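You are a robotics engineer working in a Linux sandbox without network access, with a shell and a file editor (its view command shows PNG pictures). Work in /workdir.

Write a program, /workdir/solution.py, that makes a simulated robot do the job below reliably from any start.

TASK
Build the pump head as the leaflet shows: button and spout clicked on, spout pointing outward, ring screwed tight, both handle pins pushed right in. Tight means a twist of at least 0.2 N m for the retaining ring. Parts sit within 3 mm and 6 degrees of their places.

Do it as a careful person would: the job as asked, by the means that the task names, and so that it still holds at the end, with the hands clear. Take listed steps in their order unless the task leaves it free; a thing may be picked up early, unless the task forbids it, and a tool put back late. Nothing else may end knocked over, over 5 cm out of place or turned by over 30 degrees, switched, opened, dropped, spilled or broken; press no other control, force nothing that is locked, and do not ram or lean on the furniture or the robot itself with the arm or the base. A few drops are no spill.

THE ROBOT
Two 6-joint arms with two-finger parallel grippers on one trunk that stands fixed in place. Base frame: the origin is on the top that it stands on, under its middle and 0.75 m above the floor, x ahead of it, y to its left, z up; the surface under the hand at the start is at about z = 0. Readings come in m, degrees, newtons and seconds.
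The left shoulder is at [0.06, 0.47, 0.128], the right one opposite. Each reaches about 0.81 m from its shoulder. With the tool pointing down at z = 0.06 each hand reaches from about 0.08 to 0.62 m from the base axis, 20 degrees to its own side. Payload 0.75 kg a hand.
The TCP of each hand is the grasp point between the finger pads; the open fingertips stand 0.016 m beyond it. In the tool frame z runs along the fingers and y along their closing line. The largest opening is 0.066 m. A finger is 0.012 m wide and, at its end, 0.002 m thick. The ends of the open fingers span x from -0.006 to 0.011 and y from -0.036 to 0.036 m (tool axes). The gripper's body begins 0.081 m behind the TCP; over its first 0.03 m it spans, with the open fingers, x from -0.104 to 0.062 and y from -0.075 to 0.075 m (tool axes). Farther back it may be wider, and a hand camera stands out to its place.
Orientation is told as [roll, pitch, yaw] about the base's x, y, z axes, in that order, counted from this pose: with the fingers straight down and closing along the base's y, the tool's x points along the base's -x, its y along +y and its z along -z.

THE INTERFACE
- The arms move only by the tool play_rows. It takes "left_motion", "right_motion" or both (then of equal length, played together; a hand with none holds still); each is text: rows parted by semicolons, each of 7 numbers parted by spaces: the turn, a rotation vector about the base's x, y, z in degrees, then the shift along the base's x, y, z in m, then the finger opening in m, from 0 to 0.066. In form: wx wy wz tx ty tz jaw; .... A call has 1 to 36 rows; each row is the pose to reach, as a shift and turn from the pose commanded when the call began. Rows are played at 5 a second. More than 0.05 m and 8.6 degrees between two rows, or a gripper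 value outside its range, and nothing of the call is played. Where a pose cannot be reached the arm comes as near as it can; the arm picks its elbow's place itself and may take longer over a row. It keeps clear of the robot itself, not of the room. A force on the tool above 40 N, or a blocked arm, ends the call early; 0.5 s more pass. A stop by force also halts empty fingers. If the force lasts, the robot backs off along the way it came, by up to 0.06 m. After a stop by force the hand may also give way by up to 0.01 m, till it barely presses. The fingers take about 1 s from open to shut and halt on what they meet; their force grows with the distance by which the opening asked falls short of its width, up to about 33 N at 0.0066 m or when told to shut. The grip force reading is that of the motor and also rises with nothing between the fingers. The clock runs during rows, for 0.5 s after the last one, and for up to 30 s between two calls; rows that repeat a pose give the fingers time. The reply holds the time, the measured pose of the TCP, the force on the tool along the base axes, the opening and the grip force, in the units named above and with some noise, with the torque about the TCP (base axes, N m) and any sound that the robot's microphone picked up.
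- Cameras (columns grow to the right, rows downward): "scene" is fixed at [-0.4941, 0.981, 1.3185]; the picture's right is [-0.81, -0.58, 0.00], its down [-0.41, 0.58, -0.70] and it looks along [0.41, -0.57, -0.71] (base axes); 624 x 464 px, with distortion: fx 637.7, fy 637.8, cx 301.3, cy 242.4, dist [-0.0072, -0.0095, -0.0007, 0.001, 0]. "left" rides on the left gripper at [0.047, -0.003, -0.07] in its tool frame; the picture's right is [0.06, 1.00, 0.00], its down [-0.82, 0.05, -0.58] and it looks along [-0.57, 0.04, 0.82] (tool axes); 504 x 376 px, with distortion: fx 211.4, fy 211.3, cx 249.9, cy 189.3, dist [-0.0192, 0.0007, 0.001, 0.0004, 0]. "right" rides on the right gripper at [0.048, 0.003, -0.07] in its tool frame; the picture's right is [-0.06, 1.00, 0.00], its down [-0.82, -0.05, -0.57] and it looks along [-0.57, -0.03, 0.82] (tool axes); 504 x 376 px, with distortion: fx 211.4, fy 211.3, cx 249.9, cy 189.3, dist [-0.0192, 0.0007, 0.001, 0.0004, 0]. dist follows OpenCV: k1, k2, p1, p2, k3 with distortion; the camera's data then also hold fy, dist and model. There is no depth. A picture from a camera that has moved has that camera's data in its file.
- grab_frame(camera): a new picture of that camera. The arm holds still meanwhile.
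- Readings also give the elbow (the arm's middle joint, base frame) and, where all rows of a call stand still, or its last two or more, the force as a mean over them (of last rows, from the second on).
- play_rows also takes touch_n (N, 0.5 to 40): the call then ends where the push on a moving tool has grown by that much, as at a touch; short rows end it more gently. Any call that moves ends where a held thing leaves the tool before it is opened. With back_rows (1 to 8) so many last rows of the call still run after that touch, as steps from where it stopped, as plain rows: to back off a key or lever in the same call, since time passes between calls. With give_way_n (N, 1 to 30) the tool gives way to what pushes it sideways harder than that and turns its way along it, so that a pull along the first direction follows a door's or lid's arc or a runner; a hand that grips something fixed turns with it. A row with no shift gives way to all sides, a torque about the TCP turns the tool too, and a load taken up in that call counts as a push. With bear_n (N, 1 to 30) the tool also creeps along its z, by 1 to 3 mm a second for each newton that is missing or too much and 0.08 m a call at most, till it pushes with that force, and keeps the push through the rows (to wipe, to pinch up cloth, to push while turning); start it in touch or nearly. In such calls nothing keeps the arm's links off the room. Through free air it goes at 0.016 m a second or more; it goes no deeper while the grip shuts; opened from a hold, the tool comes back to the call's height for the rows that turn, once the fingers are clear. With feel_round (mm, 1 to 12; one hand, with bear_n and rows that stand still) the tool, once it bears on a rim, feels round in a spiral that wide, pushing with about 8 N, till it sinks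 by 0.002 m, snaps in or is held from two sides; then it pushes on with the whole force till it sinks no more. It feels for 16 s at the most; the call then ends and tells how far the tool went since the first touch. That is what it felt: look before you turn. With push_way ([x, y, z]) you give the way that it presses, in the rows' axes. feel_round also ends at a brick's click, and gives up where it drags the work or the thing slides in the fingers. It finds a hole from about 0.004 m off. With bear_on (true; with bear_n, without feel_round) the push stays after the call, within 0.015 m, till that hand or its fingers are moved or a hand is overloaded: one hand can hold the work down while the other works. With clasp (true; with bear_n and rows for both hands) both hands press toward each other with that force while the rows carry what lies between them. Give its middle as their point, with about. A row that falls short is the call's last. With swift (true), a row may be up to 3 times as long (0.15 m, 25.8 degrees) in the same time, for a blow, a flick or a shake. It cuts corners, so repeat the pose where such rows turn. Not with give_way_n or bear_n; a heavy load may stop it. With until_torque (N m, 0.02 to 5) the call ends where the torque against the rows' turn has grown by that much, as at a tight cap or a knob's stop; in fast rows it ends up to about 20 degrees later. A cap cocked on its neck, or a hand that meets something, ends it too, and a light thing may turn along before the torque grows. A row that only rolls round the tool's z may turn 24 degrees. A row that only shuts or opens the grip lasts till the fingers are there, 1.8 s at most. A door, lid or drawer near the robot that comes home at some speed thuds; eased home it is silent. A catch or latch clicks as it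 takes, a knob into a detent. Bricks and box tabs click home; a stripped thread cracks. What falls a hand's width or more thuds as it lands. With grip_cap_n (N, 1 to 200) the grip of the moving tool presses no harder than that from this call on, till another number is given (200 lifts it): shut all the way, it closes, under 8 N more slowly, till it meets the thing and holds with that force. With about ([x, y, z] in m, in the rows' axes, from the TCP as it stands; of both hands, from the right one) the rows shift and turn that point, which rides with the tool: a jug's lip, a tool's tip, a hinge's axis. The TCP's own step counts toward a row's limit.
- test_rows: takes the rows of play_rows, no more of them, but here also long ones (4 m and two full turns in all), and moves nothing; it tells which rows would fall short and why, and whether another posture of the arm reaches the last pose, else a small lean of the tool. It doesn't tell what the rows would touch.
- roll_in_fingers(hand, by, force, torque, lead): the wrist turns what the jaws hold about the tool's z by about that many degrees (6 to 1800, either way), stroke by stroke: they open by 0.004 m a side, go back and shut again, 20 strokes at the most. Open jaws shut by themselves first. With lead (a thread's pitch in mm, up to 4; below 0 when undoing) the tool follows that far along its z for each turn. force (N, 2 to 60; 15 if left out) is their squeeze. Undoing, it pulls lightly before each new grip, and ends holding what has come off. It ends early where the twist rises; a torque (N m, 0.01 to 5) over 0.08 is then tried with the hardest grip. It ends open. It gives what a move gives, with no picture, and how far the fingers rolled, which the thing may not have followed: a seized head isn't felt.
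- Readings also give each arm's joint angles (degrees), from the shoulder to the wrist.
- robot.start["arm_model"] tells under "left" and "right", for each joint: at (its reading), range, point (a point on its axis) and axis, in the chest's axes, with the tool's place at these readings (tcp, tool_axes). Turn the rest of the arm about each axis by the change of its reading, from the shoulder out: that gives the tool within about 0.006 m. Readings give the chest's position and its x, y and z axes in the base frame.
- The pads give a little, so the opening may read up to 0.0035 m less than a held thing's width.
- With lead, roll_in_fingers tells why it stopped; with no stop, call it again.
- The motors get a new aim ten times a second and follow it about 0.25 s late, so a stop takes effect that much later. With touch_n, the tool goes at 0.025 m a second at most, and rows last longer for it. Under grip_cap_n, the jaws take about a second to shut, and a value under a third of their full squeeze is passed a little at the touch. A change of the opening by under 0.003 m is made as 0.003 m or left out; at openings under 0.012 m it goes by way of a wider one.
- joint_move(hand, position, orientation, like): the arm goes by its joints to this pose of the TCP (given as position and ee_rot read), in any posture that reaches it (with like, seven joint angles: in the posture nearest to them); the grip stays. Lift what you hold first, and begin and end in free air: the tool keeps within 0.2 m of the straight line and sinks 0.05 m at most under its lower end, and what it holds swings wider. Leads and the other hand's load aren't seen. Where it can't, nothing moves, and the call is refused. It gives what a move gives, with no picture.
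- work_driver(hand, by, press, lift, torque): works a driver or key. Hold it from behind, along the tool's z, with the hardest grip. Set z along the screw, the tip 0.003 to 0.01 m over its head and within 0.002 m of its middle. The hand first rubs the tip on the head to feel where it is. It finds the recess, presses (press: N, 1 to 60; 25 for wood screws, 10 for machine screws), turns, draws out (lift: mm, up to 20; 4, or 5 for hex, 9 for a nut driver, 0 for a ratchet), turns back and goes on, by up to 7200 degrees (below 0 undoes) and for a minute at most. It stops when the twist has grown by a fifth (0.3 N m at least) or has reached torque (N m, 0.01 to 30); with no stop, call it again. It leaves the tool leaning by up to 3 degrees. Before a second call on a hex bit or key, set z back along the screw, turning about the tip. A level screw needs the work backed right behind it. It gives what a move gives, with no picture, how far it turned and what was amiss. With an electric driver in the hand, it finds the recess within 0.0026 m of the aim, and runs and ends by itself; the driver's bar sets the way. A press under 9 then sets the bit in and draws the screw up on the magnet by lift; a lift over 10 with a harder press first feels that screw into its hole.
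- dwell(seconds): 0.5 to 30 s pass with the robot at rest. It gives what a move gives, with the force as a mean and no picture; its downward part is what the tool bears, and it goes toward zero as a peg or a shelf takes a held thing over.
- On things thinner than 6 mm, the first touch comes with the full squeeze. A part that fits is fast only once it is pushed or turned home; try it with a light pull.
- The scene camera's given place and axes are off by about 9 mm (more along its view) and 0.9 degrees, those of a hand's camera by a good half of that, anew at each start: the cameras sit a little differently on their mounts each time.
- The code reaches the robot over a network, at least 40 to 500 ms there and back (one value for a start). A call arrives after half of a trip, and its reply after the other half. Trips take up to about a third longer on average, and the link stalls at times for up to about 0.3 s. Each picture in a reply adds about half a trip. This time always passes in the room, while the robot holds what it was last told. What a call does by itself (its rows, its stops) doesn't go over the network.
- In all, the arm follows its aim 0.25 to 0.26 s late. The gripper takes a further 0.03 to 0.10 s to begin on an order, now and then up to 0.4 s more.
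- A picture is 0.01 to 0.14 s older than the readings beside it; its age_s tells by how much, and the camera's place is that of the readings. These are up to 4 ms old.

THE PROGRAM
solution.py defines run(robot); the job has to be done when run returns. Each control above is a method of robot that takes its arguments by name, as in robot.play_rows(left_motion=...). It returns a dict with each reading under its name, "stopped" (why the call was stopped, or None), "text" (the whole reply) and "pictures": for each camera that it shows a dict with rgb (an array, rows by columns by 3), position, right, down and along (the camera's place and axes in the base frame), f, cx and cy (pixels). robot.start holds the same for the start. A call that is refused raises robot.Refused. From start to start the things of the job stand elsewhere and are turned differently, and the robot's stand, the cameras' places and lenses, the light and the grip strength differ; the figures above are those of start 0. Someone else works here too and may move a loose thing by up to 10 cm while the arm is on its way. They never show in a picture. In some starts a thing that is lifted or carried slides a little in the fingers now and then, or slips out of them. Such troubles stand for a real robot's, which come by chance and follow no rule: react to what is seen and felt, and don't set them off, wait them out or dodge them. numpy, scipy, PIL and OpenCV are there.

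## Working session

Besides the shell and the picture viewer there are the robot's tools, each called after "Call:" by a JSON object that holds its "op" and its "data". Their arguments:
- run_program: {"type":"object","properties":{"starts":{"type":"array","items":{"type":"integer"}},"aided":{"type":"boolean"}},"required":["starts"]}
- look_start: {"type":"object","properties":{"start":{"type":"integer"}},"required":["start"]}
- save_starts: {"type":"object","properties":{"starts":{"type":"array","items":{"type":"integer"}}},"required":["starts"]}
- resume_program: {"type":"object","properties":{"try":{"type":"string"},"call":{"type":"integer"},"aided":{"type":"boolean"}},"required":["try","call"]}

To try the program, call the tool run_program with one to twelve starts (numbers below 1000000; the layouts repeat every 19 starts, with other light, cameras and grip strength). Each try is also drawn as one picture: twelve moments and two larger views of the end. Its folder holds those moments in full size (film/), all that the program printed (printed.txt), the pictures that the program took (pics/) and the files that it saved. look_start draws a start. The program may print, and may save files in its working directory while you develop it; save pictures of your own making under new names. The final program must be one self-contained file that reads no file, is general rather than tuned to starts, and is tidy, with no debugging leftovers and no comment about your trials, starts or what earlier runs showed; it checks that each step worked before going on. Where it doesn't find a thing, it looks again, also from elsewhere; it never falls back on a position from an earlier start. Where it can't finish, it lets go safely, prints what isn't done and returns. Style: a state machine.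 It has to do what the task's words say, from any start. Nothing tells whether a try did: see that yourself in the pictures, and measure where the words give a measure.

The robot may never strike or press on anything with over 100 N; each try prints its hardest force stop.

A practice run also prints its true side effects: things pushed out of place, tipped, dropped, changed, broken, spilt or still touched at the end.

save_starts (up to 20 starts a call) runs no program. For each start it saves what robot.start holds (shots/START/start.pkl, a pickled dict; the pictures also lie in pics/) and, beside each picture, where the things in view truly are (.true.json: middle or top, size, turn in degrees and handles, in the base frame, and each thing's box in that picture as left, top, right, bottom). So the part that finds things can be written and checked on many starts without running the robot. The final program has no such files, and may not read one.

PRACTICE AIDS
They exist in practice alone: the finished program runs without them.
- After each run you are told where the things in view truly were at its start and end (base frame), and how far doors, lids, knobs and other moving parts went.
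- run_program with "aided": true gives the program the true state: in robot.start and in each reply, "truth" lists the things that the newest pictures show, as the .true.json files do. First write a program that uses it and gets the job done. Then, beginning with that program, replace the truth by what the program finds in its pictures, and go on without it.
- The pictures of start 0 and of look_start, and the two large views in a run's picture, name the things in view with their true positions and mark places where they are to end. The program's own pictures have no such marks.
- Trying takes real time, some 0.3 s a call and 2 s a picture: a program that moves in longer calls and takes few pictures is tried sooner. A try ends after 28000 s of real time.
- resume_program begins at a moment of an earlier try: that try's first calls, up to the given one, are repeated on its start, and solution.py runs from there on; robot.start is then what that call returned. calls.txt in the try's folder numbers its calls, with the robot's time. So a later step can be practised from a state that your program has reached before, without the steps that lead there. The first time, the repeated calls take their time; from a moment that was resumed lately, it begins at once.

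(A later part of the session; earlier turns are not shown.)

```bash
cd /workdir; cat src/80_bench.py src/90_job.py
```

```text
# ------------------------------------------------------------------------------------------ the bench

SURVEY = [(0, 220, 200, -120, 15), (15, 200, 240, -30, -10), (40, 280, 240, 0, -10), (70, 440, 240, -30, -10),
          (65, 420, 220, 50, 0), (40, 360, 220, -70, 10), (25, 250, 200, 100, 15)]
SAFE_HEIGHT = 85                                             # above everything that may stand on the mat
SNUG = [0.8, 0.25, 1.2, 0.8, 0.8, 1.5]                       # how well a load's place in the fingers is known
SLIPPED = [3, 0.25, 3, 1, 10, 3]
LARGE = ['tray', 'housing', 'handle', 'ring', 'button', 'bellows']
SMALL = ['valve', 'pin', 'pin', 'spout', 'spring']
LEAST_SCORES = collections.defaultdict(lambda: 0.37, housing=0.22, tray=0.27, pin=0.3, spout=0.3)


def lookouts(tilts, distances):
    """Tool poses from which the hand's camera looks at the origin."""
    to_tool = DOWN @ turn(EY, 15) @ shift(-47, 0, 70)
    return np.array([turn(EZ, around) @ turn(EY, tilt) @ shift(z=away) @ turn(EZ, roll) @ to_tool
                     for around in range(0, 360, 20) for tilt in tilts for away in distances
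                     for roll in (0, 35, -35, 180, 145, -145)])


OVERLOOKS = lookouts((25, 40), (240, 280))


class LoadFit:
    """The load of a hand, as its own camera and maybe others show it."""

    def __init__(self, arm, own, views):
        self.arm, self.camera = arm, own.camera
        self.site = Node(self.tool() @ arm.held)
        self.sights = [Sight(view, arm.load.shape, self.site, inverse(arm.grip.site), choose=self.stress, most=MOST)
                       for view in views]

    def stress(self, points, contour):
        """The tip of a pin matters most."""
        return 1 + 2 * (points[:, 2] < 2 * MM) * (self.arm.load.kind == 'pin')

    def tool(self):
        return self.camera.value @ inverse(self.arm.mount.value)

    def held(self):
        return inverse(self.tool()) @ self.site.value

    def tie(self, sigma):
        """The tie that keeps the load where it was taken; it yields most about the axis of the grip's site."""
        def misses():
            d, axis = gap(self.held(), self.arm.taken), self.arm.taken[:3, 2]
            return np.r_[d[:3], d[3:] - 0.6 * axis * (axis @ d[3:])] / (UNITS * sigma)
        return Tie([self.site, self.camera], misses)

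    def search(self, sights):
        """Tries the ways in which the load may have turned and slid between the pads, coarsely and then finely."""
        R, sights = self.tool()[:3, :3], self.sights + [s for s in sights if s.node is not self.site]
        self.site.value = self.tool() @ self.arm.taken
        for turns, reach, step, blur in ((range(-24, 25, 4), 6, 1, 1.5), (np.arange(-6, 7, 1.5), 3, 0.33, 0.6)):
            if self.arm.load.kind not in ROUND:
                slide(sights, [self.site.value @ turn(EZ, a) for a in range(-18, 19)], np.zeros((1, 3)))
            poses = [nudge(self.site.value, np.r_[0, 0, 0, R[:, 1] * a * DEG]) for a in turns]
            slide(sights, poses, grid((reach, step), (0, 1), (reach, step)) * MM @ R.T, blur=blur)

    def take_over(self, slipped):
        arm = self.arm
        arm.held = self.held()
        arm.taken = arm.held if slipped else arm.taken
        arm.load.value = arm.pose() @ arm.point()


class Bench:
    """The two arms and the things before them."""

    def __init__(self, robot):
        self.robot = robot
        self.arms = left, right = [Arm(robot, name) for name in SIDES]
        left.other, right.other = right, left
        self.things = [Thing(kind) for kind in LARGE + SMALL]
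        self.pump, self.fitted = self.thing('housing'), {}   # the fitted parts, with their poses in the housing
        self.part = None                                     # the part whose turn it is
        self.ground, self.scenery = np.ones(PLAN.shape[:2], np.uint8), np.zeros((0, 3))

    def thing(self, kind):
        return next((t for t in self.things if t.kind == kind), None)

    def holder(self, thing):
        return next((arm for arm in self.arms if arm.load and arm.load is thing), None)

    def free_arms(self):
        return [arm for arm in self.arms if not arm.load]

    def standing(self):
        return [t for t in self.things if not t.lost and not self.holder(t)]

    def join(self, thing, M):
        """Counts a part as one with the housing from now on, at a pose in the housing's frame."""
        self.things.remove(thing)
        self.fitted[thing] = M
        self.reshape()

    def single_out(self, thing):
        """Counts a fitted part as a thing of its own again."""
        thing.value = self.pump.value @ self.fitted.pop(thing)
        self.things.append(thing)
        self.reshape()

    def reshape(self):
        outer = [(t.shape, M) for t, M in self.fitted.items() if t.kind not in ('valve', 'spring')]
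        self.pump.shape = SHAPES['housing'].joined(outer)

    def obstacles(self, near=None, but=None):
        """Dots on all that a hand has to keep clear of; dense only about one place, if one is given."""
        dots = np.vstack([t.dots() for t in self.standing() if t is not but] + [self.scenery[:0]])
        if near is None:
            return np.vstack([dots[::5], self.scenery])
        away = np.linalg.norm(dots[:, :2] - near[:2], axis=1)
        scenery = self.scenery[np.linalg.norm(self.scenery[:, :2] - near[:2], axis=1) < 0.3]
        return np.vstack([dots[away < 0.07], dots[(away >= 0.07) & (away < 0.3)][::8], scenery])

    # ---- looking

    def sweep(self, arm):
        """Views of an arm's half of the bench; the arm begins and ends parked."""
        views = []
        for place in SURVEY:
            arm.swing(arm.joints(polar(arm.side, *place)))
            views.append(arm.look())
        arm.swing(arm.joints(parking(arm)))
        return views

    def take_stock(self):
        """Looks the bench over with both hand cameras, finds how the arms are off and where the things lie."""
        views = [arm.view(self.robot.start['pictures'][arm.name], arm.q, arm.opening) for arm in self.arms]
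        for arm in self.arms:
            arm.home(arm.joints(parking(arm)))
        for arm in self.arms:
            views += self.sweep(arm)
            arm.find_mount([view for view in views if view.eye is arm])
        line_up(views)
        for kinds, reaches in ((LARGE, (6, 4, 3)), (SMALL, (3, 2))):
            for thing in (t for t in self.things if t.kind in kinds):
                self.locate(thing, views)
                if thing.kind == 'tray':
                    self.ground = open_ground(views, self.standing())
            bundle(views, self.standing(), reaches)
        self.ground = open_ground(views, self.standing())
        self.scenery = scenery(self.ground)

    def locate(self, thing, views, within=np.inf, hints=()):
        """Looks for a lost thing in some views, within a distance of where it was."""
        near = np.linalg.norm(PLAN - thing.centre()[:2], axis=2) < within
        found = find(thing, views, self.standing(), cv2.erode(self.ground, disc(0.01)) * near, hints)
        if found and found.score > 0.85 * LEAST_SCORES[thing.kind]:
            thing.value, thing.lost = found.value, False
            if thing is self.pump:
                self.refit(thing, views, 4, None)

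    def overlook(self, place, count):
        """Views of a place from above, from several sides, by the free hand that is best placed for it."""
        poses, views = pose(p=place * [1, 1, 0]) @ OVERLOOKS, []
        arm = min(self.free_arms(), key=lambda arm: np.percentile(arm.strain(poses).clip(0, 9), 20))
        self.park(arm.other)
        dots = np.vstack([self.obstacles(), arm.other.dots()])
        cameras, costs = (poses @ arm.mount.value)[:, :3, 3], arm.strain(poses)
        for _ in range(count):
            _, k = cheapest(costs, lambda k: 0 if clearance(poses[k], dots, OPEN, OPEN) > 15 else np.inf)
            if k is not None:
                self.travel(arm, poses[k], OPEN)
                views.append(arm.look())
                costs = costs + 4 * ramp(np.linalg.norm(cameras - cameras[k], axis=1), 0.2, 0)
        return views

    def refit(self, thing, views, reach=12, turns=(0, -6, 6, -12, 12)):
        """Fits a thing to some views near where it was; returns False if they show that it is not there.

        With no turns to try, it may be turned any way."""
        for arm in self.arms:
            if arm.load and arm.load is not thing:
                arm.load.value = arm.pose() @ arm.point()
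        before, sights = thing.value, sights_of(thing, views, [t for t in self.things if not t.lost])
        if len(paint_marks(sights)) < 4:
            return True
        if self.holder(thing):
            slide(sights, [before], grid(*[(min(reach, 6), 1)] * 3) * MM)
            adjust(sights, [tie(thing, thing.value.copy(), [3, 3, 3, 1.5, 1.5, 1.5])], (4, 2, 2))
        else:
            shifts = grid(*[(reach, 1 + reach / 40)] * 2, (3 + reach / 8, 3)) * MM
            if turns is None:
                slide(sights, [before], shifts)
                orient(sights)
                turns, shifts = (0, -4, 4), grid((3, 1), (3, 1), (0, 1)) * MM
            upright = thing.kind in ROUND and abs(before[2, 2]) > 0.9
            slide(sights, [thing.spun(a) for a in turns[:1 if upright else None]], shifts)
            adjust(sights, [thing.resting(sinking=3)], (4, 2, 2))
        if not shown(thing, sights):
            thing.value = before
        return thing.value is not before

    def fit(self, thing, *details, **more):
        if not self.refit(thing, *details, **more):
            thing.mirages.append(thing.centre())
            raise Lost(thing)

    def fit_load(self, arm, view):
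        """Finds how the load sits in the fingers, from the hand's own picture."""
        load = LoadFit(arm, view, [view])
        sights = load.sights + [Sight(view, t.shape, fixed(t), weight=0) for t in self.standing() if t is self.pump]
        view.camera.free = False
        adjust(sights, [load.tie(SNUG)])
        load.take_over(improve(sights, [load.tie(SLIPPED)], lambda: load.search(sights), 0.1, load.sights))

    # ---- moving

    def travel(self, arm, M, opening=None, floor=SAFE_HEIGHT):
        """Takes the hand to a pose by the first way that keeps well clear of all, or else by the clearest."""
        if arm.joints(M) is None:
            raise Trouble(f'the {arm.name} arm cannot reach there')
        dots, load = np.vstack([self.obstacles(), arm.other.dots()]), arm.load_box()
        widths = min(arm.opening, opening or OPEN), max(arm.opening, opening or 0)
        ends = [(N, clearance(N, dots, *widths, load)) for N in (arm.pose(), M)]

        def lack(N):
            wanted = min([14] + [room - 1 + 0.1 * distance(N, end) for end, room in ends])
            return wanted - clearance(N, dots, *widths, load)

        best = 9, None
        for corners in detours(arm, M, floor * (np.linalg.norm(gap(M, arm.pose())[:2]) > 0.04)):
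            path = np.array([arm.q] + joint_path([arm.q] + corners))
            best = min(best, (max(lack(arm.tool(q)) for q in [*path, *(path[1:] + path[:-1]) / 2]), corners), key=first)
            if best[0] <= 0:
                break
        if best[1] is None:
            raise Trouble(f'the {arm.name} arm finds no clear way')
        arm.swing(*best[1], opening=opening)

    def park(self, arm):
        """Takes an arm out of the other one's way."""
        if distance(arm.pose(), parking(arm)) > 40:
            self.travel(arm, parking(arm))


def detours(arm, M, floor):
    """Ways to a pose that rise to a height or more, as the joint readings at their corners; the plainest first.

    A way may begin by backing off, pass the arm's parking place, and end along the fingers."""
    heights = [height for height in (0, 40, SAFE_HEIGHT, 105, 130, 160, 200, 240) if height >= floor]
    for parks, out, back, height in itertools.product((0, 1), (0, 50), (0, 50), heights):
        start, end = arm.pose() @ shift(z=-out), M @ shift(z=-back)
        corners = [arm.joints(start) if out else arm.q, arm.raised(start, height), *[arm.joints(parking(arm))] * parks,
                   arm.raised(end, height), arm.joints(end), arm.joints(M)]
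        if all(q is not None for q in corners):
            yield corners


def parking(arm):
    return polar(arm.side, 5, 240, 240) @ shift(z=100 if arm.load else 0)


def paint_marks(sights):
    return [mark for sight, others in (covering(sights) if sights else []) for mark in sight.paint_marks(others)]


def shown(thing, sights):
    """Whether the pictures show a thing's edges and paints where it is thought to be; no clear view may deny it."""
    score = min([mean_score(sights)] + [1.6 * sight.score for sight in sights if sight.count > 25])
    return score > LEAST_SCORES[thing.kind] and np.mean(paint_marks(sights) + [0]) > 0.35


def scenery(ground):
    """Dots on the robot's column and on a slope, as steep as the leaflet, that rises over all unknown ground."""
    depth = cv2.distanceTransform(1 - ground, cv2.DIST_L2, 3)[::5, ::5] * CELL
    k = (depth > 0) & (depth < 0.15) & (PLAN[::5, ::5, 0] > -0.08)
    column = [circle(np.interp(z, (0.065, 0.12), (0.05, 0.02)), 16) + z * EZ for z in np.arange(0, 0.4, 0.015)]
    return np.vstack([np.c_[PLAN[::5, ::5][k], 0.02 + 1.5 * depth[k]], *column])
# -------------------------------------------------------------------------------------- the state machine

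STEPS = ['valve', 'spring', 'bellows', 'button', 'ring', 'screw', 'spout', 'handle', 'pin', 'pin', 'pinch']
WORDS = {'screw': 'the ring is not tight', 'pinch': 'the pins are not pushed right in'}
LEAD, SCREWED = 3.7, 46.5                                    # the ring's travel in a turn, and its height when tight
JAMMED = 9.5                                                 # mm; a pin so far out has not entered its lug
MOST_TROUBLES = 8                                            # for one step


class Job(Fitter):
    """Each state does one thing, checks it and returns the next state. Any trouble leads to the state recover."""

    def __init__(self, robot):
        super().__init__(robot)
        self.steps = list(STEPS)                             # those that are left
        self.troubles, self.tries = collections.Counter(), collections.Counter()      # by the number of steps left
        self.option = self.lookout = None

    def advance(self, state):
        try:
            return state()
        except (Trouble, self.robot.Refused) as trouble:
            print(f'{state.__name__}: {trouble}')
            return self.recover if self.count(self.troubles) < MOST_TROUBLES else self.finish

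    def count(self, counter):
        """Counts one more event for the present step; returns how many there were before."""
        counter[len(self.steps)] += 1
        return counter[len(self.steps)] - 1

    def teams(self):
        """The work for which the pump has to stand well now; with a loose ring on it, it cannot be moved."""
        if not self.part:
            return self.pinch_teams()
        return [[self.fittings(self.part)] + [self.screwings()[::9]] * ('screw' in self.steps)]

    def confirm(self, part, views):
        """Ends a part's step if the views show it in a seat."""
        self.measure(part, views)
        seat = self.seat_of(part)
        if seat is None:
            raise Trouble(f'the {part.kind} is not in its seat')
        self.join(part, seat @ shift(z=max(self.off(part, seat)[2], 0) * (part.kind == 'pin')))
        self.steps.pop(0)

    def survey(self):
        self.take_stock()
        return self.choose

    def choose(self):
        """Decides from the facts what comes next."""
        if not self.steps:
            return self.finish
        self.part = self.thing(self.steps[0])
        if self.pump.lost or self.part and self.part.lost:
            return self.search
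        if self.part and not self.holder(self.part) and self.seat_of(self.part) is not None:
            return self.check
        return self.screw if self.steps[0] == 'screw' else self.arrange

    def search(self):
        """Looks for a thing that is not where it was: first near there, then all over the bench."""
        thing, hints = self.pump if self.pump.lost else self.part, []
        if thing is self.part:
            hints = [(0.05, self.pump.value @ seat @ shift(z=out))
                     for seat in self.free_seats(thing.kind) for out in (0, *FITS[thing.kind].stages)]
        thing.searches += 1
        if thing.searches % 3:
            views = self.overlook(thing.centre(), 3)
            if thing is self.part:
                self.fit(self.pump, views)
                hints += [(-0.05, M) for M in perches(thing, views, self.standing())]
            self.locate(thing, views, 0.18, hints)
        if thing.lost:
            for arm in self.arms:
                self.park(arm)
            self.locate(thing, [view for arm in self.free_arms() for view in self.sweep(arm)], hints=hints)
        if thing.lost:
            raise Trouble(f'the {thing.kind} is nowhere to be seen')
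        return self.choose

    def arrange(self):
        """Moves or turns the pump if the next step is hard to do where it stands, or if it bars the way to the part."""
        loose = self.part and not self.holder(self.part)
        if loose and distance(self.part.value, self.pump.value) < 130 and not self.holds(self.part):
            self.part.lost = self.shift_pump([[]], np.inf)
            if self.part.lost:
                return self.choose
        elif not (loose and self.on_pump(self.part)):
            self.shift_pump(self.teams())
        return self.fetch if self.part else self.pinch

    def fetch(self):
        """Gets the next part into a hand that can fit it."""
        _, self.option = self.easiest(self.fittings(self.part))
        if not self.option:
            return self.relay
        route = self.option.route
        if not self.holder(self.part):
            self.take(route.arm.other if route.first else route.arm, self.part, route.first or route.grip)
            return self.fetch
        if route.first:
            self.hand_over(self.part, route)
            return self.fetch
        return self.insert

    def relay(self):
        """Lays a part that cannot be fitted from where it is in an easier place."""
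        holds = self.holds(self.part)
        if not holds or self.count(self.troubles) >= MOST_TROUBLES:
            self.part.lost = not self.holder(self.part)
            raise Trouble(f'no grip brings the {self.part.kind} to its place')
        arm = holds[0].arm
        if not arm.load:
            self.take(arm, self.part, holds[0].grip)
        self.set_down(arm, self.free_spot(arm))
        self.fit(self.part, [arm.look()])
        return self.choose

    def insert(self):
        """Brings the part over the pump, aims it under the other hand's eye and feeds it to its seat."""
        arm, seat, kind = self.option.arm, self.option.seat, self.part.kind
        fit, feed = FITS[kind], {'handle': self.hook, 'pin': self.thread}.get(kind, self.feed)
        self.park(arm.other)
        self.travel(arm, self.pump.value @ self.option.above)
        self.post(self.option)
        arm.line(self.tool_at(arm, seat, fit.entry + 8), speed=8)
        arm.way_out, clicks = arm.pose(), arm.clicks
        self.watch(arm, drift=1.5)
        for _ in range(5):
            aimed = seat @ spiral(self.count(self.tries))
            arm.line(self.tool_at(arm, aimed, fit.entry + 3), speed=4)
            self.offer(arm, aimed @ shift(z=fit.entry + 2.5), fit.tolerance)
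            if feed(arm, aimed, fit.stages) or arm.clicks > clicks:
                break
        else:
            raise Trouble(f'the {kind} does not go in')
        self.part.unfit = kind in CLICKING and not self.press_home(arm, aimed, clicks)
        if self.part.unfit:
            raise Trouble(f'the {kind} does not click')
        if kind == 'handle':
            arm.line(self.tool_at(arm, shift(HANDLE_GAP + 2.5) @ seat, 0.3), speed=3)
        self.let_go(arm)
        return self.check

    def check(self):
        """Looks whether the released part sits in its seat."""
        arm = self.lookout and self.option.arm
        self.confirm(self.part, [arm.look(), arm.other.look(self.lookout)] if arm else self.overlook(self.pump.centre(), 2))
        self.lookout = None
        return self.choose

    def screw(self):
        """Turns the ring by one stroke. It is tight once it resists from the start of a stroke."""
        ring, turned = next(t for t in self.fitted if t.kind == 'ring'), self.screw_stroke()
        height = self.fitted[ring][2, 3] / MM - turned * LEAD / 360 if turned > 30 else SCREWED
        self.fitted[ring] = shift(z=max(height, SCREWED))
        self.reshape()
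        if turned > 30:
            if self.count(self.tries) >= 5:
                raise Trouble('the ring does not get tight')
            return self.screw
        self.fit(self.pump, self.overlook(self.pump.centre(), 2), 10, None)
        self.steps.pop(0)
        return self.choose

    def pinch(self):
        """Pushes the pins home and looks how deep each of them is."""
        self.pinch_pins(PINCHES if self.count(self.tries) else PINCHES[:-1])
        views = self.overlook(self.pump.centre(), 2)
        for pin in [t for t in self.fitted if t.kind == 'pin']:
            self.single_out(pin)
            self.steps.insert(0, 'pin')
            self.confirm(pin, views)
        pin, out = max(self.pins_out().items(), key=lambda item: item[1])
        if out > JAMMED and self.tries[len(self.steps)] > 1:
            self.single_out(pin)
            self.steps.insert(0, 'pin')
            pin.unfit = True
        if out > 1.5:
            raise Trouble(f'a pin still stands out by {out:.0f} mm')
        self.steps.pop(0)
        return self.choose

    def recover(self):
        """Takes the hands out of tight places and makes sure of their aims."""
        self.lookout = None
        for arm in self.arms:
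            if arm.way_out is not None:
                arm.play(arm.easing())
                if not arm.load:
                    arm.fingers(max(arm.asked, arm.opening + 8))
                arm.leave()
            arm.home(arm.q)
        for arm in self.arms:
            if arm.load and (arm.load is not self.part or arm.load.lost):
                self.unload(arm)
        return self.choose

    def finish(self):
        """Sets down what is held, takes the hands clear and tells what is not done."""
        for arm in self.arms:
            try:
                if arm.way_out is not None and not arm.load:
                    self.let_go(arm)
                if arm.load:
                    self.unload(arm)
                self.park(arm)
            except (Trouble, self.robot.Refused) as trouble:
                print(f'finish: {trouble}')
        undone = [WORDS.get(step, f'the {step} is not fitted') for step in self.steps]
        print('Not done: ' + '; '.join(undone) if undone else 'The pump head is built.')


def spiral(tries):
    """How far aside a part is aimed: not at all at first, then at places farther and farther round its seat."""
    return shift(*1.3 * np.sqrt(max(tries % 10 - 1, 0)) * turn(EZ, 137.5 * tries)[:2, 0])


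def run(robot):
    job = Job(robot)
    state = job.survey
    while state:
        state = job.advance(state)
```

```bash
cd /workdir; cat src/82_plans.py src/85_hands.py
```

```text
# ------------------------------------------------------------------------------------------- planning

# A part's seats in the housing; how far out along its axis it enters and is fed to; how well it is aimed;
# the cost of a view that is good enough for that; and how far from its seat it may end up.
Fit = collections.namedtuple('Fit', 'seats entry stages tolerance view leeway')
FITS = {
    'valve': Fit([shift(z=14)], 12, [4], [0.6, 0.6, 1, 1.5, 1.5, 30], 1.5, [3, 3, 3]),
    'spring': Fit([shift(z=20)], 9, [3], [0.8, 0.8, 1, 1.5, 1.5, 30], 1.5, [3, 3, 3]),
    'bellows': Fit([shift(z=20)], 34, [28, 15, 1.5], [0.5, 0.5, 1, 0.7, 0.7, 30], 1.5, [3, 3, 3]),
    'button': Fit([shift(z=58)], 8, [2], [0.5, 0.5, 1, 1, 1, 30], 1.5, [4, 4, 4]),
    'ring': Fit([shift(z=52)], 10, [0.5], [0.5, 0.5, 1, 0.6, 0.6, 30], 1.5, [3, 3, 3]),
    'spout': Fit([shift(64.2, 0, 18.9)], 11, [6], [0.4, 0.4, 1, 1, 1, 1], 1, [4, 4, 4]),
    'handle': Fit([shift(z=27.7)], 16.5, [5, 0.5], [1, 0.8, 1, 0.6, 0.6, 0.6], 1, [1.8, 3, 3]),
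    'pin': Fit([shift(0, side * 30, 35.7) @ turn(EX, -side * 90) for side in (1, -1)],
               24, [20, 13, 5], [0.4, 0.4, 1, 1, 1, 30], 0.75, [3, 3, 18]),
}
HANDLE_GAP = 4                                               # the handle comes down this far short of its stops
APPROACH = shift(-18, 0, -50)                                # from a grip to the pose at which its thing is looked at
MIDDLE = np.array([0.27, 0, 0])                              # where both hands work with ease
STANCES = np.array([pose(p=MIDDLE + spot) @ turn(EZ, yaw)
                    for spot in grid((0.17, 0.02), (0.21, 0.02), (0, 1)) for yaw in range(0, 360, 30)])
MEETINGS = np.array([pose(p=MIDDLE + spot + EZ * z) @ turn(EZ, yaw) @ turn(EX, roll) @ turn(EY, pitch)
                     for spot in grid((0.1, 0.1), (0.1, 0.1), (0, 1)) for z in (0.09, 0.14, 0.2, 0.3)
                     for yaw, roll, pitch in grid((40, 20), (15, 15), (20, 20))])
LOOKOUTS = lookouts((30, 42, 54, 66), (140, 165, 200, 245, 300))
PIN_HEAD = shift(z=35)

Route = collections.namedtuple('Route', 'cost arm grip tool first meeting')        # first: the other hand's grip, if any
Option = collections.namedtuple('Option', 'cost arm grip tool above seat route')   # poses in the housing's frame


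def effort(arm, M):
    """The cost of one or many tool poses: the arm's strain and the tool's lean."""
    lean = np.arccos(np.clip(-M[..., 2, 2], -1, 1)) / DEG
    return arm.strain(M) + np.where(lean < 56, (lean / 25) ** 2, np.inf)


def price(option, stances):
    """The cost of an option with the pump at one or many poses."""
    return option.cost + effort(option.arm, stances @ option.tool) + 0.3 * option.arm.strain(stances @ option.above)


class Planner(Bench):
    """Chooses hands, grips and places."""

    def takings(self, thing, families):
        """For each free arm and each family of grips, the easiest way to take a thing where it lies."""
        dots, mat = self.obstacles(thing.centre(), thing), thing.lowest() / MM * (thing.lowest() < 5 * MM)
        for arm, family in itertools.product(self.free_arms(), families):
            tools = thing.value @ np.array([grip.tool for grip in family])
            cost, k = cheapest(effort(arm, tools) + 0.3 * arm.strain(tools @ APPROACH),
                               lambda k: cramped(tools[k], dots, family[k], family[k].wide, mat))
            if k is not None:
                yield Route(cost, arm, family[k], family[k].tool, None, None)

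    def holds(self, thing, families=()):
        """The ways to have a part in a hand with a grip of some families, or with any; the easiest first."""
        arm, families = self.holder(thing), families or SHIFTING[thing.kind] + FITTING[thing.kind]
        if arm:
            return [Route(0, arm, arm.grip, inverse(arm.point()), None, None) for f in families if arm.grip in f]
        return sorted(self.takings(thing, families), key=first)

    def passing(self, giving, grips):
        """The easiest way for the other hand to take a part over with one of some grips, or None."""
        giver, taker, dots = giving.arm, giving.arm.other, self.obstacles()
        fingers, best = apply(giving.tool, hand_dots(round(giving.grip.width + 6))), None
        for grip in grips:
            a, b = giving.tool[:3, 2], grip.tool[:3, 2]
            room = min(clearance(grip.tool @ back, fingers, grip.width, grip.wide, mat=-1000)
                       for back in (np.eye(4), APPROACH)) if angle(a, b) > 70 else 0
            least = 4 + giving.cost + 3 * ramp(room, 8, 2) + (angle(b, -EZ) / 25) ** 2
            if room > 2 and (best is None or least < best.cost - 1):
                across = unit(b - a) * giver.side
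                up = unit(np.cross(across, np.cross(0.01 * giving.tool[:3, 0] - a - b, across)))
                X = MEETINGS @ inverse(pose(np.c_[np.cross(across, up), across, up], grip.site[:3, 3]))
                hands = (giver, X @ giving.tool), (taker, X @ grip.tool), (taker, X @ grip.tool @ APPROACH)
                over_pump = ramp(np.linalg.norm(X[:, :2, 3] - self.pump.value[:2, 3], axis=1), 0.13, 0.06)
                cost, k = cheapest(sum(arm.strain(M) for arm, M in hands) + 6 * X[:, 2, 3] + over_pump, lambda k: max(
                    0 if clearance(M[k], dots, 0, OPEN) > 25 else np.inf for _, M in hands))
                if k is not None and (best is None or least + cost < best.cost):
                    best = Route(least + cost, taker, grip, grip.tool, giving.grip, X[k])
        return best

    def free_seats(self, kind):
        return [seat for seat in FITS[kind].seats
                if all(t.kind != kind or distance(M, seat) > 30 for t, M in self.fitted.items())]

    def seat_of(self, part):
        """The free seat in which a part sits, by what was last seen and heard of it; else None."""
        for seat in [] if part.unfit else self.free_seats(part.kind):
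            M = inverse(self.pump.value @ seat) @ part.value
            turned = angle(M[:3, 2], EZ) if part.kind in ROUND else np.linalg.norm(log_turn(M[:3, :3])) / DEG
            if (abs(M[:3, 3]) / MM < FITS[part.kind].leeway).all() and turned < (10 if part.kind == 'pin' else 6):
                return seat

    def on_pump(self, part):
        under = relief([self.pump])[cells(part.dots())]
        return np.any((under > 0) & (part.dots()[:, 2] > 18 * MM))

    def fittings(self, thing):
        """The options for bringing a part to a free seat: at once, or else by way of the other hand."""
        options = self.seatings(thing, self.holds(thing, FITTING[thing.kind]))
        if all(option.cost + (angle(option.tool[:3, 2], -EZ) / 25) ** 2 > 3 for option in options):
            givings = self.holds(thing)
            for family in FITTING[thing.kind]:
                routes = filter(None, (self.passing(giving, family) for giving in givings))
                options += self.seatings(thing, sorted(itertools.islice(routes, 4), key=first)[:2])
        return options

    def seatings(self, thing, routes):
        fit, options, spins = FITS[thing.kind], [], SPINS if thing.kind in ROUND else [0]
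        for route, seat, spin in itertools.product(routes, self.free_seats(thing.kind), spins):
            seat = shift(-HANDLE_GAP * (thing.kind == 'handle')) @ seat @ turn(EZ, spin)
            tool, outside = seat @ shift(z=fit.stages[-1]) @ route.tool, seat @ shift(z=fit.entry + 9)
            if tool[2, 2] < -0.55:
                cost = route.cost / 2 + cramped(tool, self.pump.shape.dots, route.grip, route.grip.width + 4)
                above = shift(z=SAFE_HEIGHT + 6 - outside[2, 3] / MM) @ outside @ route.tool
                options.append(Option(cost, route.arm, route.grip, tool, above, seat, route))
        return [option for option in options if option.cost < np.inf]

    def pokings(self, arm, seat):
        """The options for pushing on the head of a pin with an edge of the shut fingers."""
        head, options = seat @ PIN_HEAD, []
        for swing, lean, (spin, x) in itertools.product(range(-30, 31, 15), (30, 40, 50), ((0, 7.9), (180, -1.9))):
            edge = shift(x, 0, TIP_Z)
            tool = (pose(p=head[:3, 3] - MM * EZ) @ turn(EZ, heading(head[:3, 2]) + swing) @ turn(EY, lean) @ turn(EZ, spin)
                    @ DOWN @ inverse(edge))
            above = pose(p=0.03 * head[:3, 2] + 0.05 * EZ) @ tool
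            options.append(Option((swing / 30) ** 2 + (50 - lean) / 30, arm, Grip(edge, 0, 0), tool, above, seat, None))
        return options

    def screwings(self):
        """The options for taking the ring from straight above."""
        grips = [Grip(shift(z=62), 59.8, 5, spin, pad=0) for spin in range(0, 360, 5)]
        return [Option(0, arm, grip, grip.tool, grip.tool @ shift(z=-35), None, None)
                for arm in self.arms for grip in grips]

    def easiest(self, options):
        """The cost of the best of some options with the pump where it stands, and that option."""
        def hindrance(k):
            option = options[k]
            M = self.pump.value @ option.tool
            tight = 0.5 * cramped(M, self.obstacles(M[:3, 3], self.pump), option.grip, option.grip.width + 4)
            if not option.route or tight == np.inf:
                return tight
            return tight + 2 * max(0, self.lookout_for(option)[0] - FITS[self.part.kind].view)

        cost, k = cheapest(np.array([price(option, self.pump.value) for option in options]), hindrance)
        return cost, None if k is None else options[k]

    def crowding(self, stances):
        """The cost of places for the pump that are out of the way or near other things."""
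        dots, spots = self.obstacles(but=self.pump), stances[:, :2, 3]
        room = 118 if any(t.kind == 'ring' for t in self.fitted) else 90
        gaps = [cKDTree(dots[dots[:, 2] > low * MM, :2]).query(spots)[0] / MM - radius
                for low, radius in ((0, 60), (8.5, 80), (24, room), (120, 135))]
        return np.sum(((spots - MIDDLE[:2]) / 0.13) ** 2, 1) + 2 * ramp(np.min(gaps, 0), 12, -25), np.min(gaps[:2], 0)

    def trouble_at(self, stance, teams):
        """The cost of a step with the pump at some pose, with all that would hinder the hands and their sight."""
        now, self.pump.value = self.pump.value, stance
        cost = min(sum(self.easiest(role)[0] for role in team) for team in teams)
        self.pump.value = now
        return cost

    def pump_move(self, teams, urge):
        """A better place for the pump, if moving it is worth while: arm, grip and goal; else None.

        Each team lists roles that have to be filled at once, and each role lists its options."""
        stances = np.vstack([[self.pump.value], STANCES])
        costs, gaps = self.crowding(stances)
        staying = urge + costs[0] + 2 * self.trouble_at(self.pump.value, teams)
        stances, costs = STANCES[gaps[1:] > 5], costs[1:][gaps[1:] > 5]
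        least = np.min([sum(functools.reduce(np.minimum, (price(o, stances) for o in role), np.inf + costs)
                            for role in team) for team in teams], 0)
        families = FITTING['pump' if any(t.kind == 'ring' for t in self.fitted) else 'housing']
        routes = list(self.takings(self.pump, singly(families)))
        if not routes:
            return None
        carrying = 0.25 * np.array([route.cost + effort(route.arm, stances @ route.tool) for route in routes])
        costs += carrying.min(0) + 2 * np.linalg.norm(stances[:, :3, 3] - self.pump.value[:3, 3], axis=1)
        rough, best = costs + 2 * least, (staying - 2.5, None)
        for _ in range(16):
            k = rough.argmin()
            if rough[k] < best[0]:
                route, total = routes[carrying[:, k].argmin()], costs[k] + 2 * self.trouble_at(stances[k], teams)
                best = min(best, (total, (route.arm, route.grip, stances[k])), key=first)
                rough[np.linalg.norm((stances - stances[k])[:, :2] * [1, 1, 1, 8], axis=(1, 2)) < 0.6] = np.inf
        return best[1]

    def lookout_for(self, option):
        """The cost of the pose from which the other hand best sees a part about to enter its seat, and that pose."""
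        part, watcher, around = self.part.shape, option.arm.other, self.pump.dots()
        goal = self.pump.value @ option.seat @ shift(z=FITS[self.part.kind].entry + 2.5)
        M, target = goal @ option.route.tool, apply(goal, part.centre * [0, 0, 0.5])
        around = around[np.linalg.norm(around - target, axis=1) < 0.02 + part.radius]
        marks = np.vstack([apply(goal, part.dots[part.few]), around[np.linspace(0, len(around) - 1, 140).astype(int)]])
        covers = np.vstack([hand(round(option.grip.width)).triangles(M), part.triangles(goal),
                            self.pump.shape.triangles(self.pump.value)])
        worker = [apply(N, hand_dots(OPEN)) for N in (M, self.pump.value @ option.tool, self.pump.value @ option.above)]
        dots = np.vstack([self.obstacles(target), *worker])
        poses = pose(p=target) @ LOOKOUTS
        cameras = (poses @ watcher.mount.value)[:, :3, 3]

        def unseen(k):
            if clearance(poses[k], dots, OPEN, OPEN) < 12:
                return np.inf
            x, y, z = apply(inverse(poses[k] @ watcher.mount.value), marks).T
            blocks = np.vstack([covers, hand(OPEN).triangles(poses[k])]) - cameras[k]
            seen = (abs(x) < 1.1 * z) & (abs(y) < 0.8 * z) & ~hidden(marks - cameras[k], blocks)
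            return -0.7 * np.log(np.clip(seen.reshape(2, -1).mean(1) / 0.35, 0.01, 1)).sum()

        blur = np.linalg.norm(cameras - target, axis=1) / (0.4 + abs(unit(cameras - target) @ M[:3, 1]))
        cost, k = cheapest(0.3 * watcher.strain(poses) + np.log(blur / 0.1), unseen)
        return cost, None if k is None else poses[k]

    def free_spot(self, arm):
        """A pose in which to lay the load on the bare mat, tilted as it is held, where it is easy to take again."""
        M, shape, dots = arm.pose() @ arm.point(), arm.load.shape, self.obstacles()
        M[:3, 3] -= apply(M, shape.centre) * [1, 1, 0] + apply(M, shape.corners)[:, 2].min() * EZ
        steps = grid((0.15, 0.03), (0.21, 0.03), (0, 1))
        spots = MIDDLE + 0.15 * arm.side * EY + steps
        free = cKDTree(dots[:, :2]).query(spots[:, :2])[0] - shape.radius
        costs = np.sum((steps / 0.12) ** 2, 1) + 10 * ramp(free, 0.05, 0) + arm.strain(np.array([pose(DOWN[:3, :3], p) for p in spots]))
        goals = np.array([pose(p=spot) @ turn(EZ, yaw) @ M for spot in spots for yaw in range(0, 360, 30)])
        tools = goals @ inverse(arm.point())
        _, k = cheapest(np.repeat(costs, 12) + arm.strain(tools), lambda k: cramped(tools[k], dots, arm.grip, OPEN, -100))
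        if k is None:
            raise Trouble(f'there is no free spot for the {arm.load.kind}')
        return goals[k]
# ------------------------------------------------------------------------------- taking and setting down

class Hands(Planner):
    """Takes, passes and sets down things."""

    def take(self, arm, thing, grip):
        """Looks at a thing from close by and closes the fingers on it, on the bench or in the other hand."""
        giver, views = self.holder(thing), []
        if not giver:
            self.park(arm.other)
        for back, reach in ((APPROACH, 25), (shift(z=-22), 4)):
            M = thing.value @ grip.tool @ back
            arm.line(M) if views else self.travel(arm, M, grip.wide)
            views.append(arm.look())
            self.fit(thing, views, reach)
            if thing.kind in ROUND:                          # no picture tells how it is turned about its axis
                thing.value = thing.value @ turn(EZ, gap(inverse(thing.value) @ M, grip.tool)[5] / DEG)
        M, tray = thing.value @ grip.tool, self.thing('tray')
        if not giver and not tray.lost and cv2.dilate(footprint(tray), disc(0.02))[cells(M[:3, 3])]:
            self.refit(tray, views, 4, [0])
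        if clearance(M, self.obstacles(M[:3, 3], thing), grip.width, grip.wide, mat=-5) < -2:
            raise Trouble(f'there is no room for this grip on the {thing.kind}')
        arm.way_out = M @ shift(z=-35)
        arm.settle(M @ shift(z=-14), [1.2, 1, 3, 2, 2, 3], tries=3)
        M = M @ shift(z=min(1.5 * thing.misses, 3))
        arm.line(M, speed=5)
        arm.settle(M, [1, 1, 0.8, 2, 2, 3], tries=4)
        self.grasp(arm, thing, grip)
        miss = gap(inverse(arm.pose()) @ thing.value @ grip.site, grip.held)
        arm.load, arm.grip, arm.way_out, thing.misses = thing, grip, None, 0
        thing.mirages.clear()
        arm.taken = arm.held = nudge(grip.held, miss * [1, 0, 1, 0, 1, 0])
        if giver:
            self.let_go(giver, 6)
        else:
            if thing.kind == 'pin' and self.on_pump(thing):  # its tip may be in a hole
                arm.line(pose(p=22 * MM * thing.value[:3, 2]) @ arm.pose(), speed=3)
            arm.line(shift(z=9 if thing is self.pump else 22) @ arm.pose(), speed=6)
        self.fit_load(arm, arm.look())

    def grasp(self, arm, thing, grip):
        """Shuts the fingers and checks that they meet the thing's width."""
        arm.fingers(0)
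        if abs(arm.opening + 1.3 - grip.width) > 3:
            thing.misses += 1
            if thing.misses % 2 == 0 and not self.holder(thing):
                thing.mirages.append(thing.centre())
                thing.lost = True
            raise Trouble(f'the fingers closed to {arm.opening:.1f} mm on the {thing.kind}')

    def let_go(self, arm, wider=8):
        """Opens the fingers and draws them back."""
        if arm.load:
            arm.drop()
        arm.way_out = arm.pose() @ shift(z=-30)
        arm.fingers(arm.opening + 1.5 + wider)
        arm.leave()

    def set_down(self, arm, goal):
        """Stands the load on the mat."""
        self.travel(arm, shift(z=9) @ goal @ inverse(arm.point()), floor=0 if arm.load is self.pump else 40)
        self.fit_load(arm, arm.look())
        arm.line(shift(z=-1.5) @ goal @ inverse(arm.point()), speed=4)
        self.let_go(arm)

    def unload(self, arm):
        """Frees a hand: its load goes to a free spot, or else onto what is right below it."""
        try:
            self.set_down(arm, self.free_spot(arm))
        except Trouble:
            if not arm.load:
                raise
            dots, others = apply(arm.pose() @ arm.point(), arm.load.shape.dots), self.obstacles()
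            below = others[cKDTree(dots[:, :2]).query(others[:, :2])[0] < 0.01, 2].max(initial=0)
            arm.line(pose(p=min(below - dots[:, 2].min(), 0) * EZ) @ arm.pose(), speed=6)
            self.let_go(arm)

    def shift_pump(self, teams, urge=0):
        """Stands the pump in a better place if that is worth while; returns whether it did."""
        move = self.pump_move(teams, urge)
        if move:
            arm, grip, goal = move
            self.take(arm, self.pump, grip)
            self.set_down(arm, goal)
            self.fit(self.pump, [arm.look()])
        return move is not None

    def hand_over(self, thing, route):
        """Passes a part to the other hand, which takes it with another grip."""
        giver = route.arm.other
        self.park(route.arm)
        self.travel(giver, route.meeting @ inverse(giver.point()))
        self.fit_load(giver, giver.look())
        self.take(route.arm, thing, route.grip)
```

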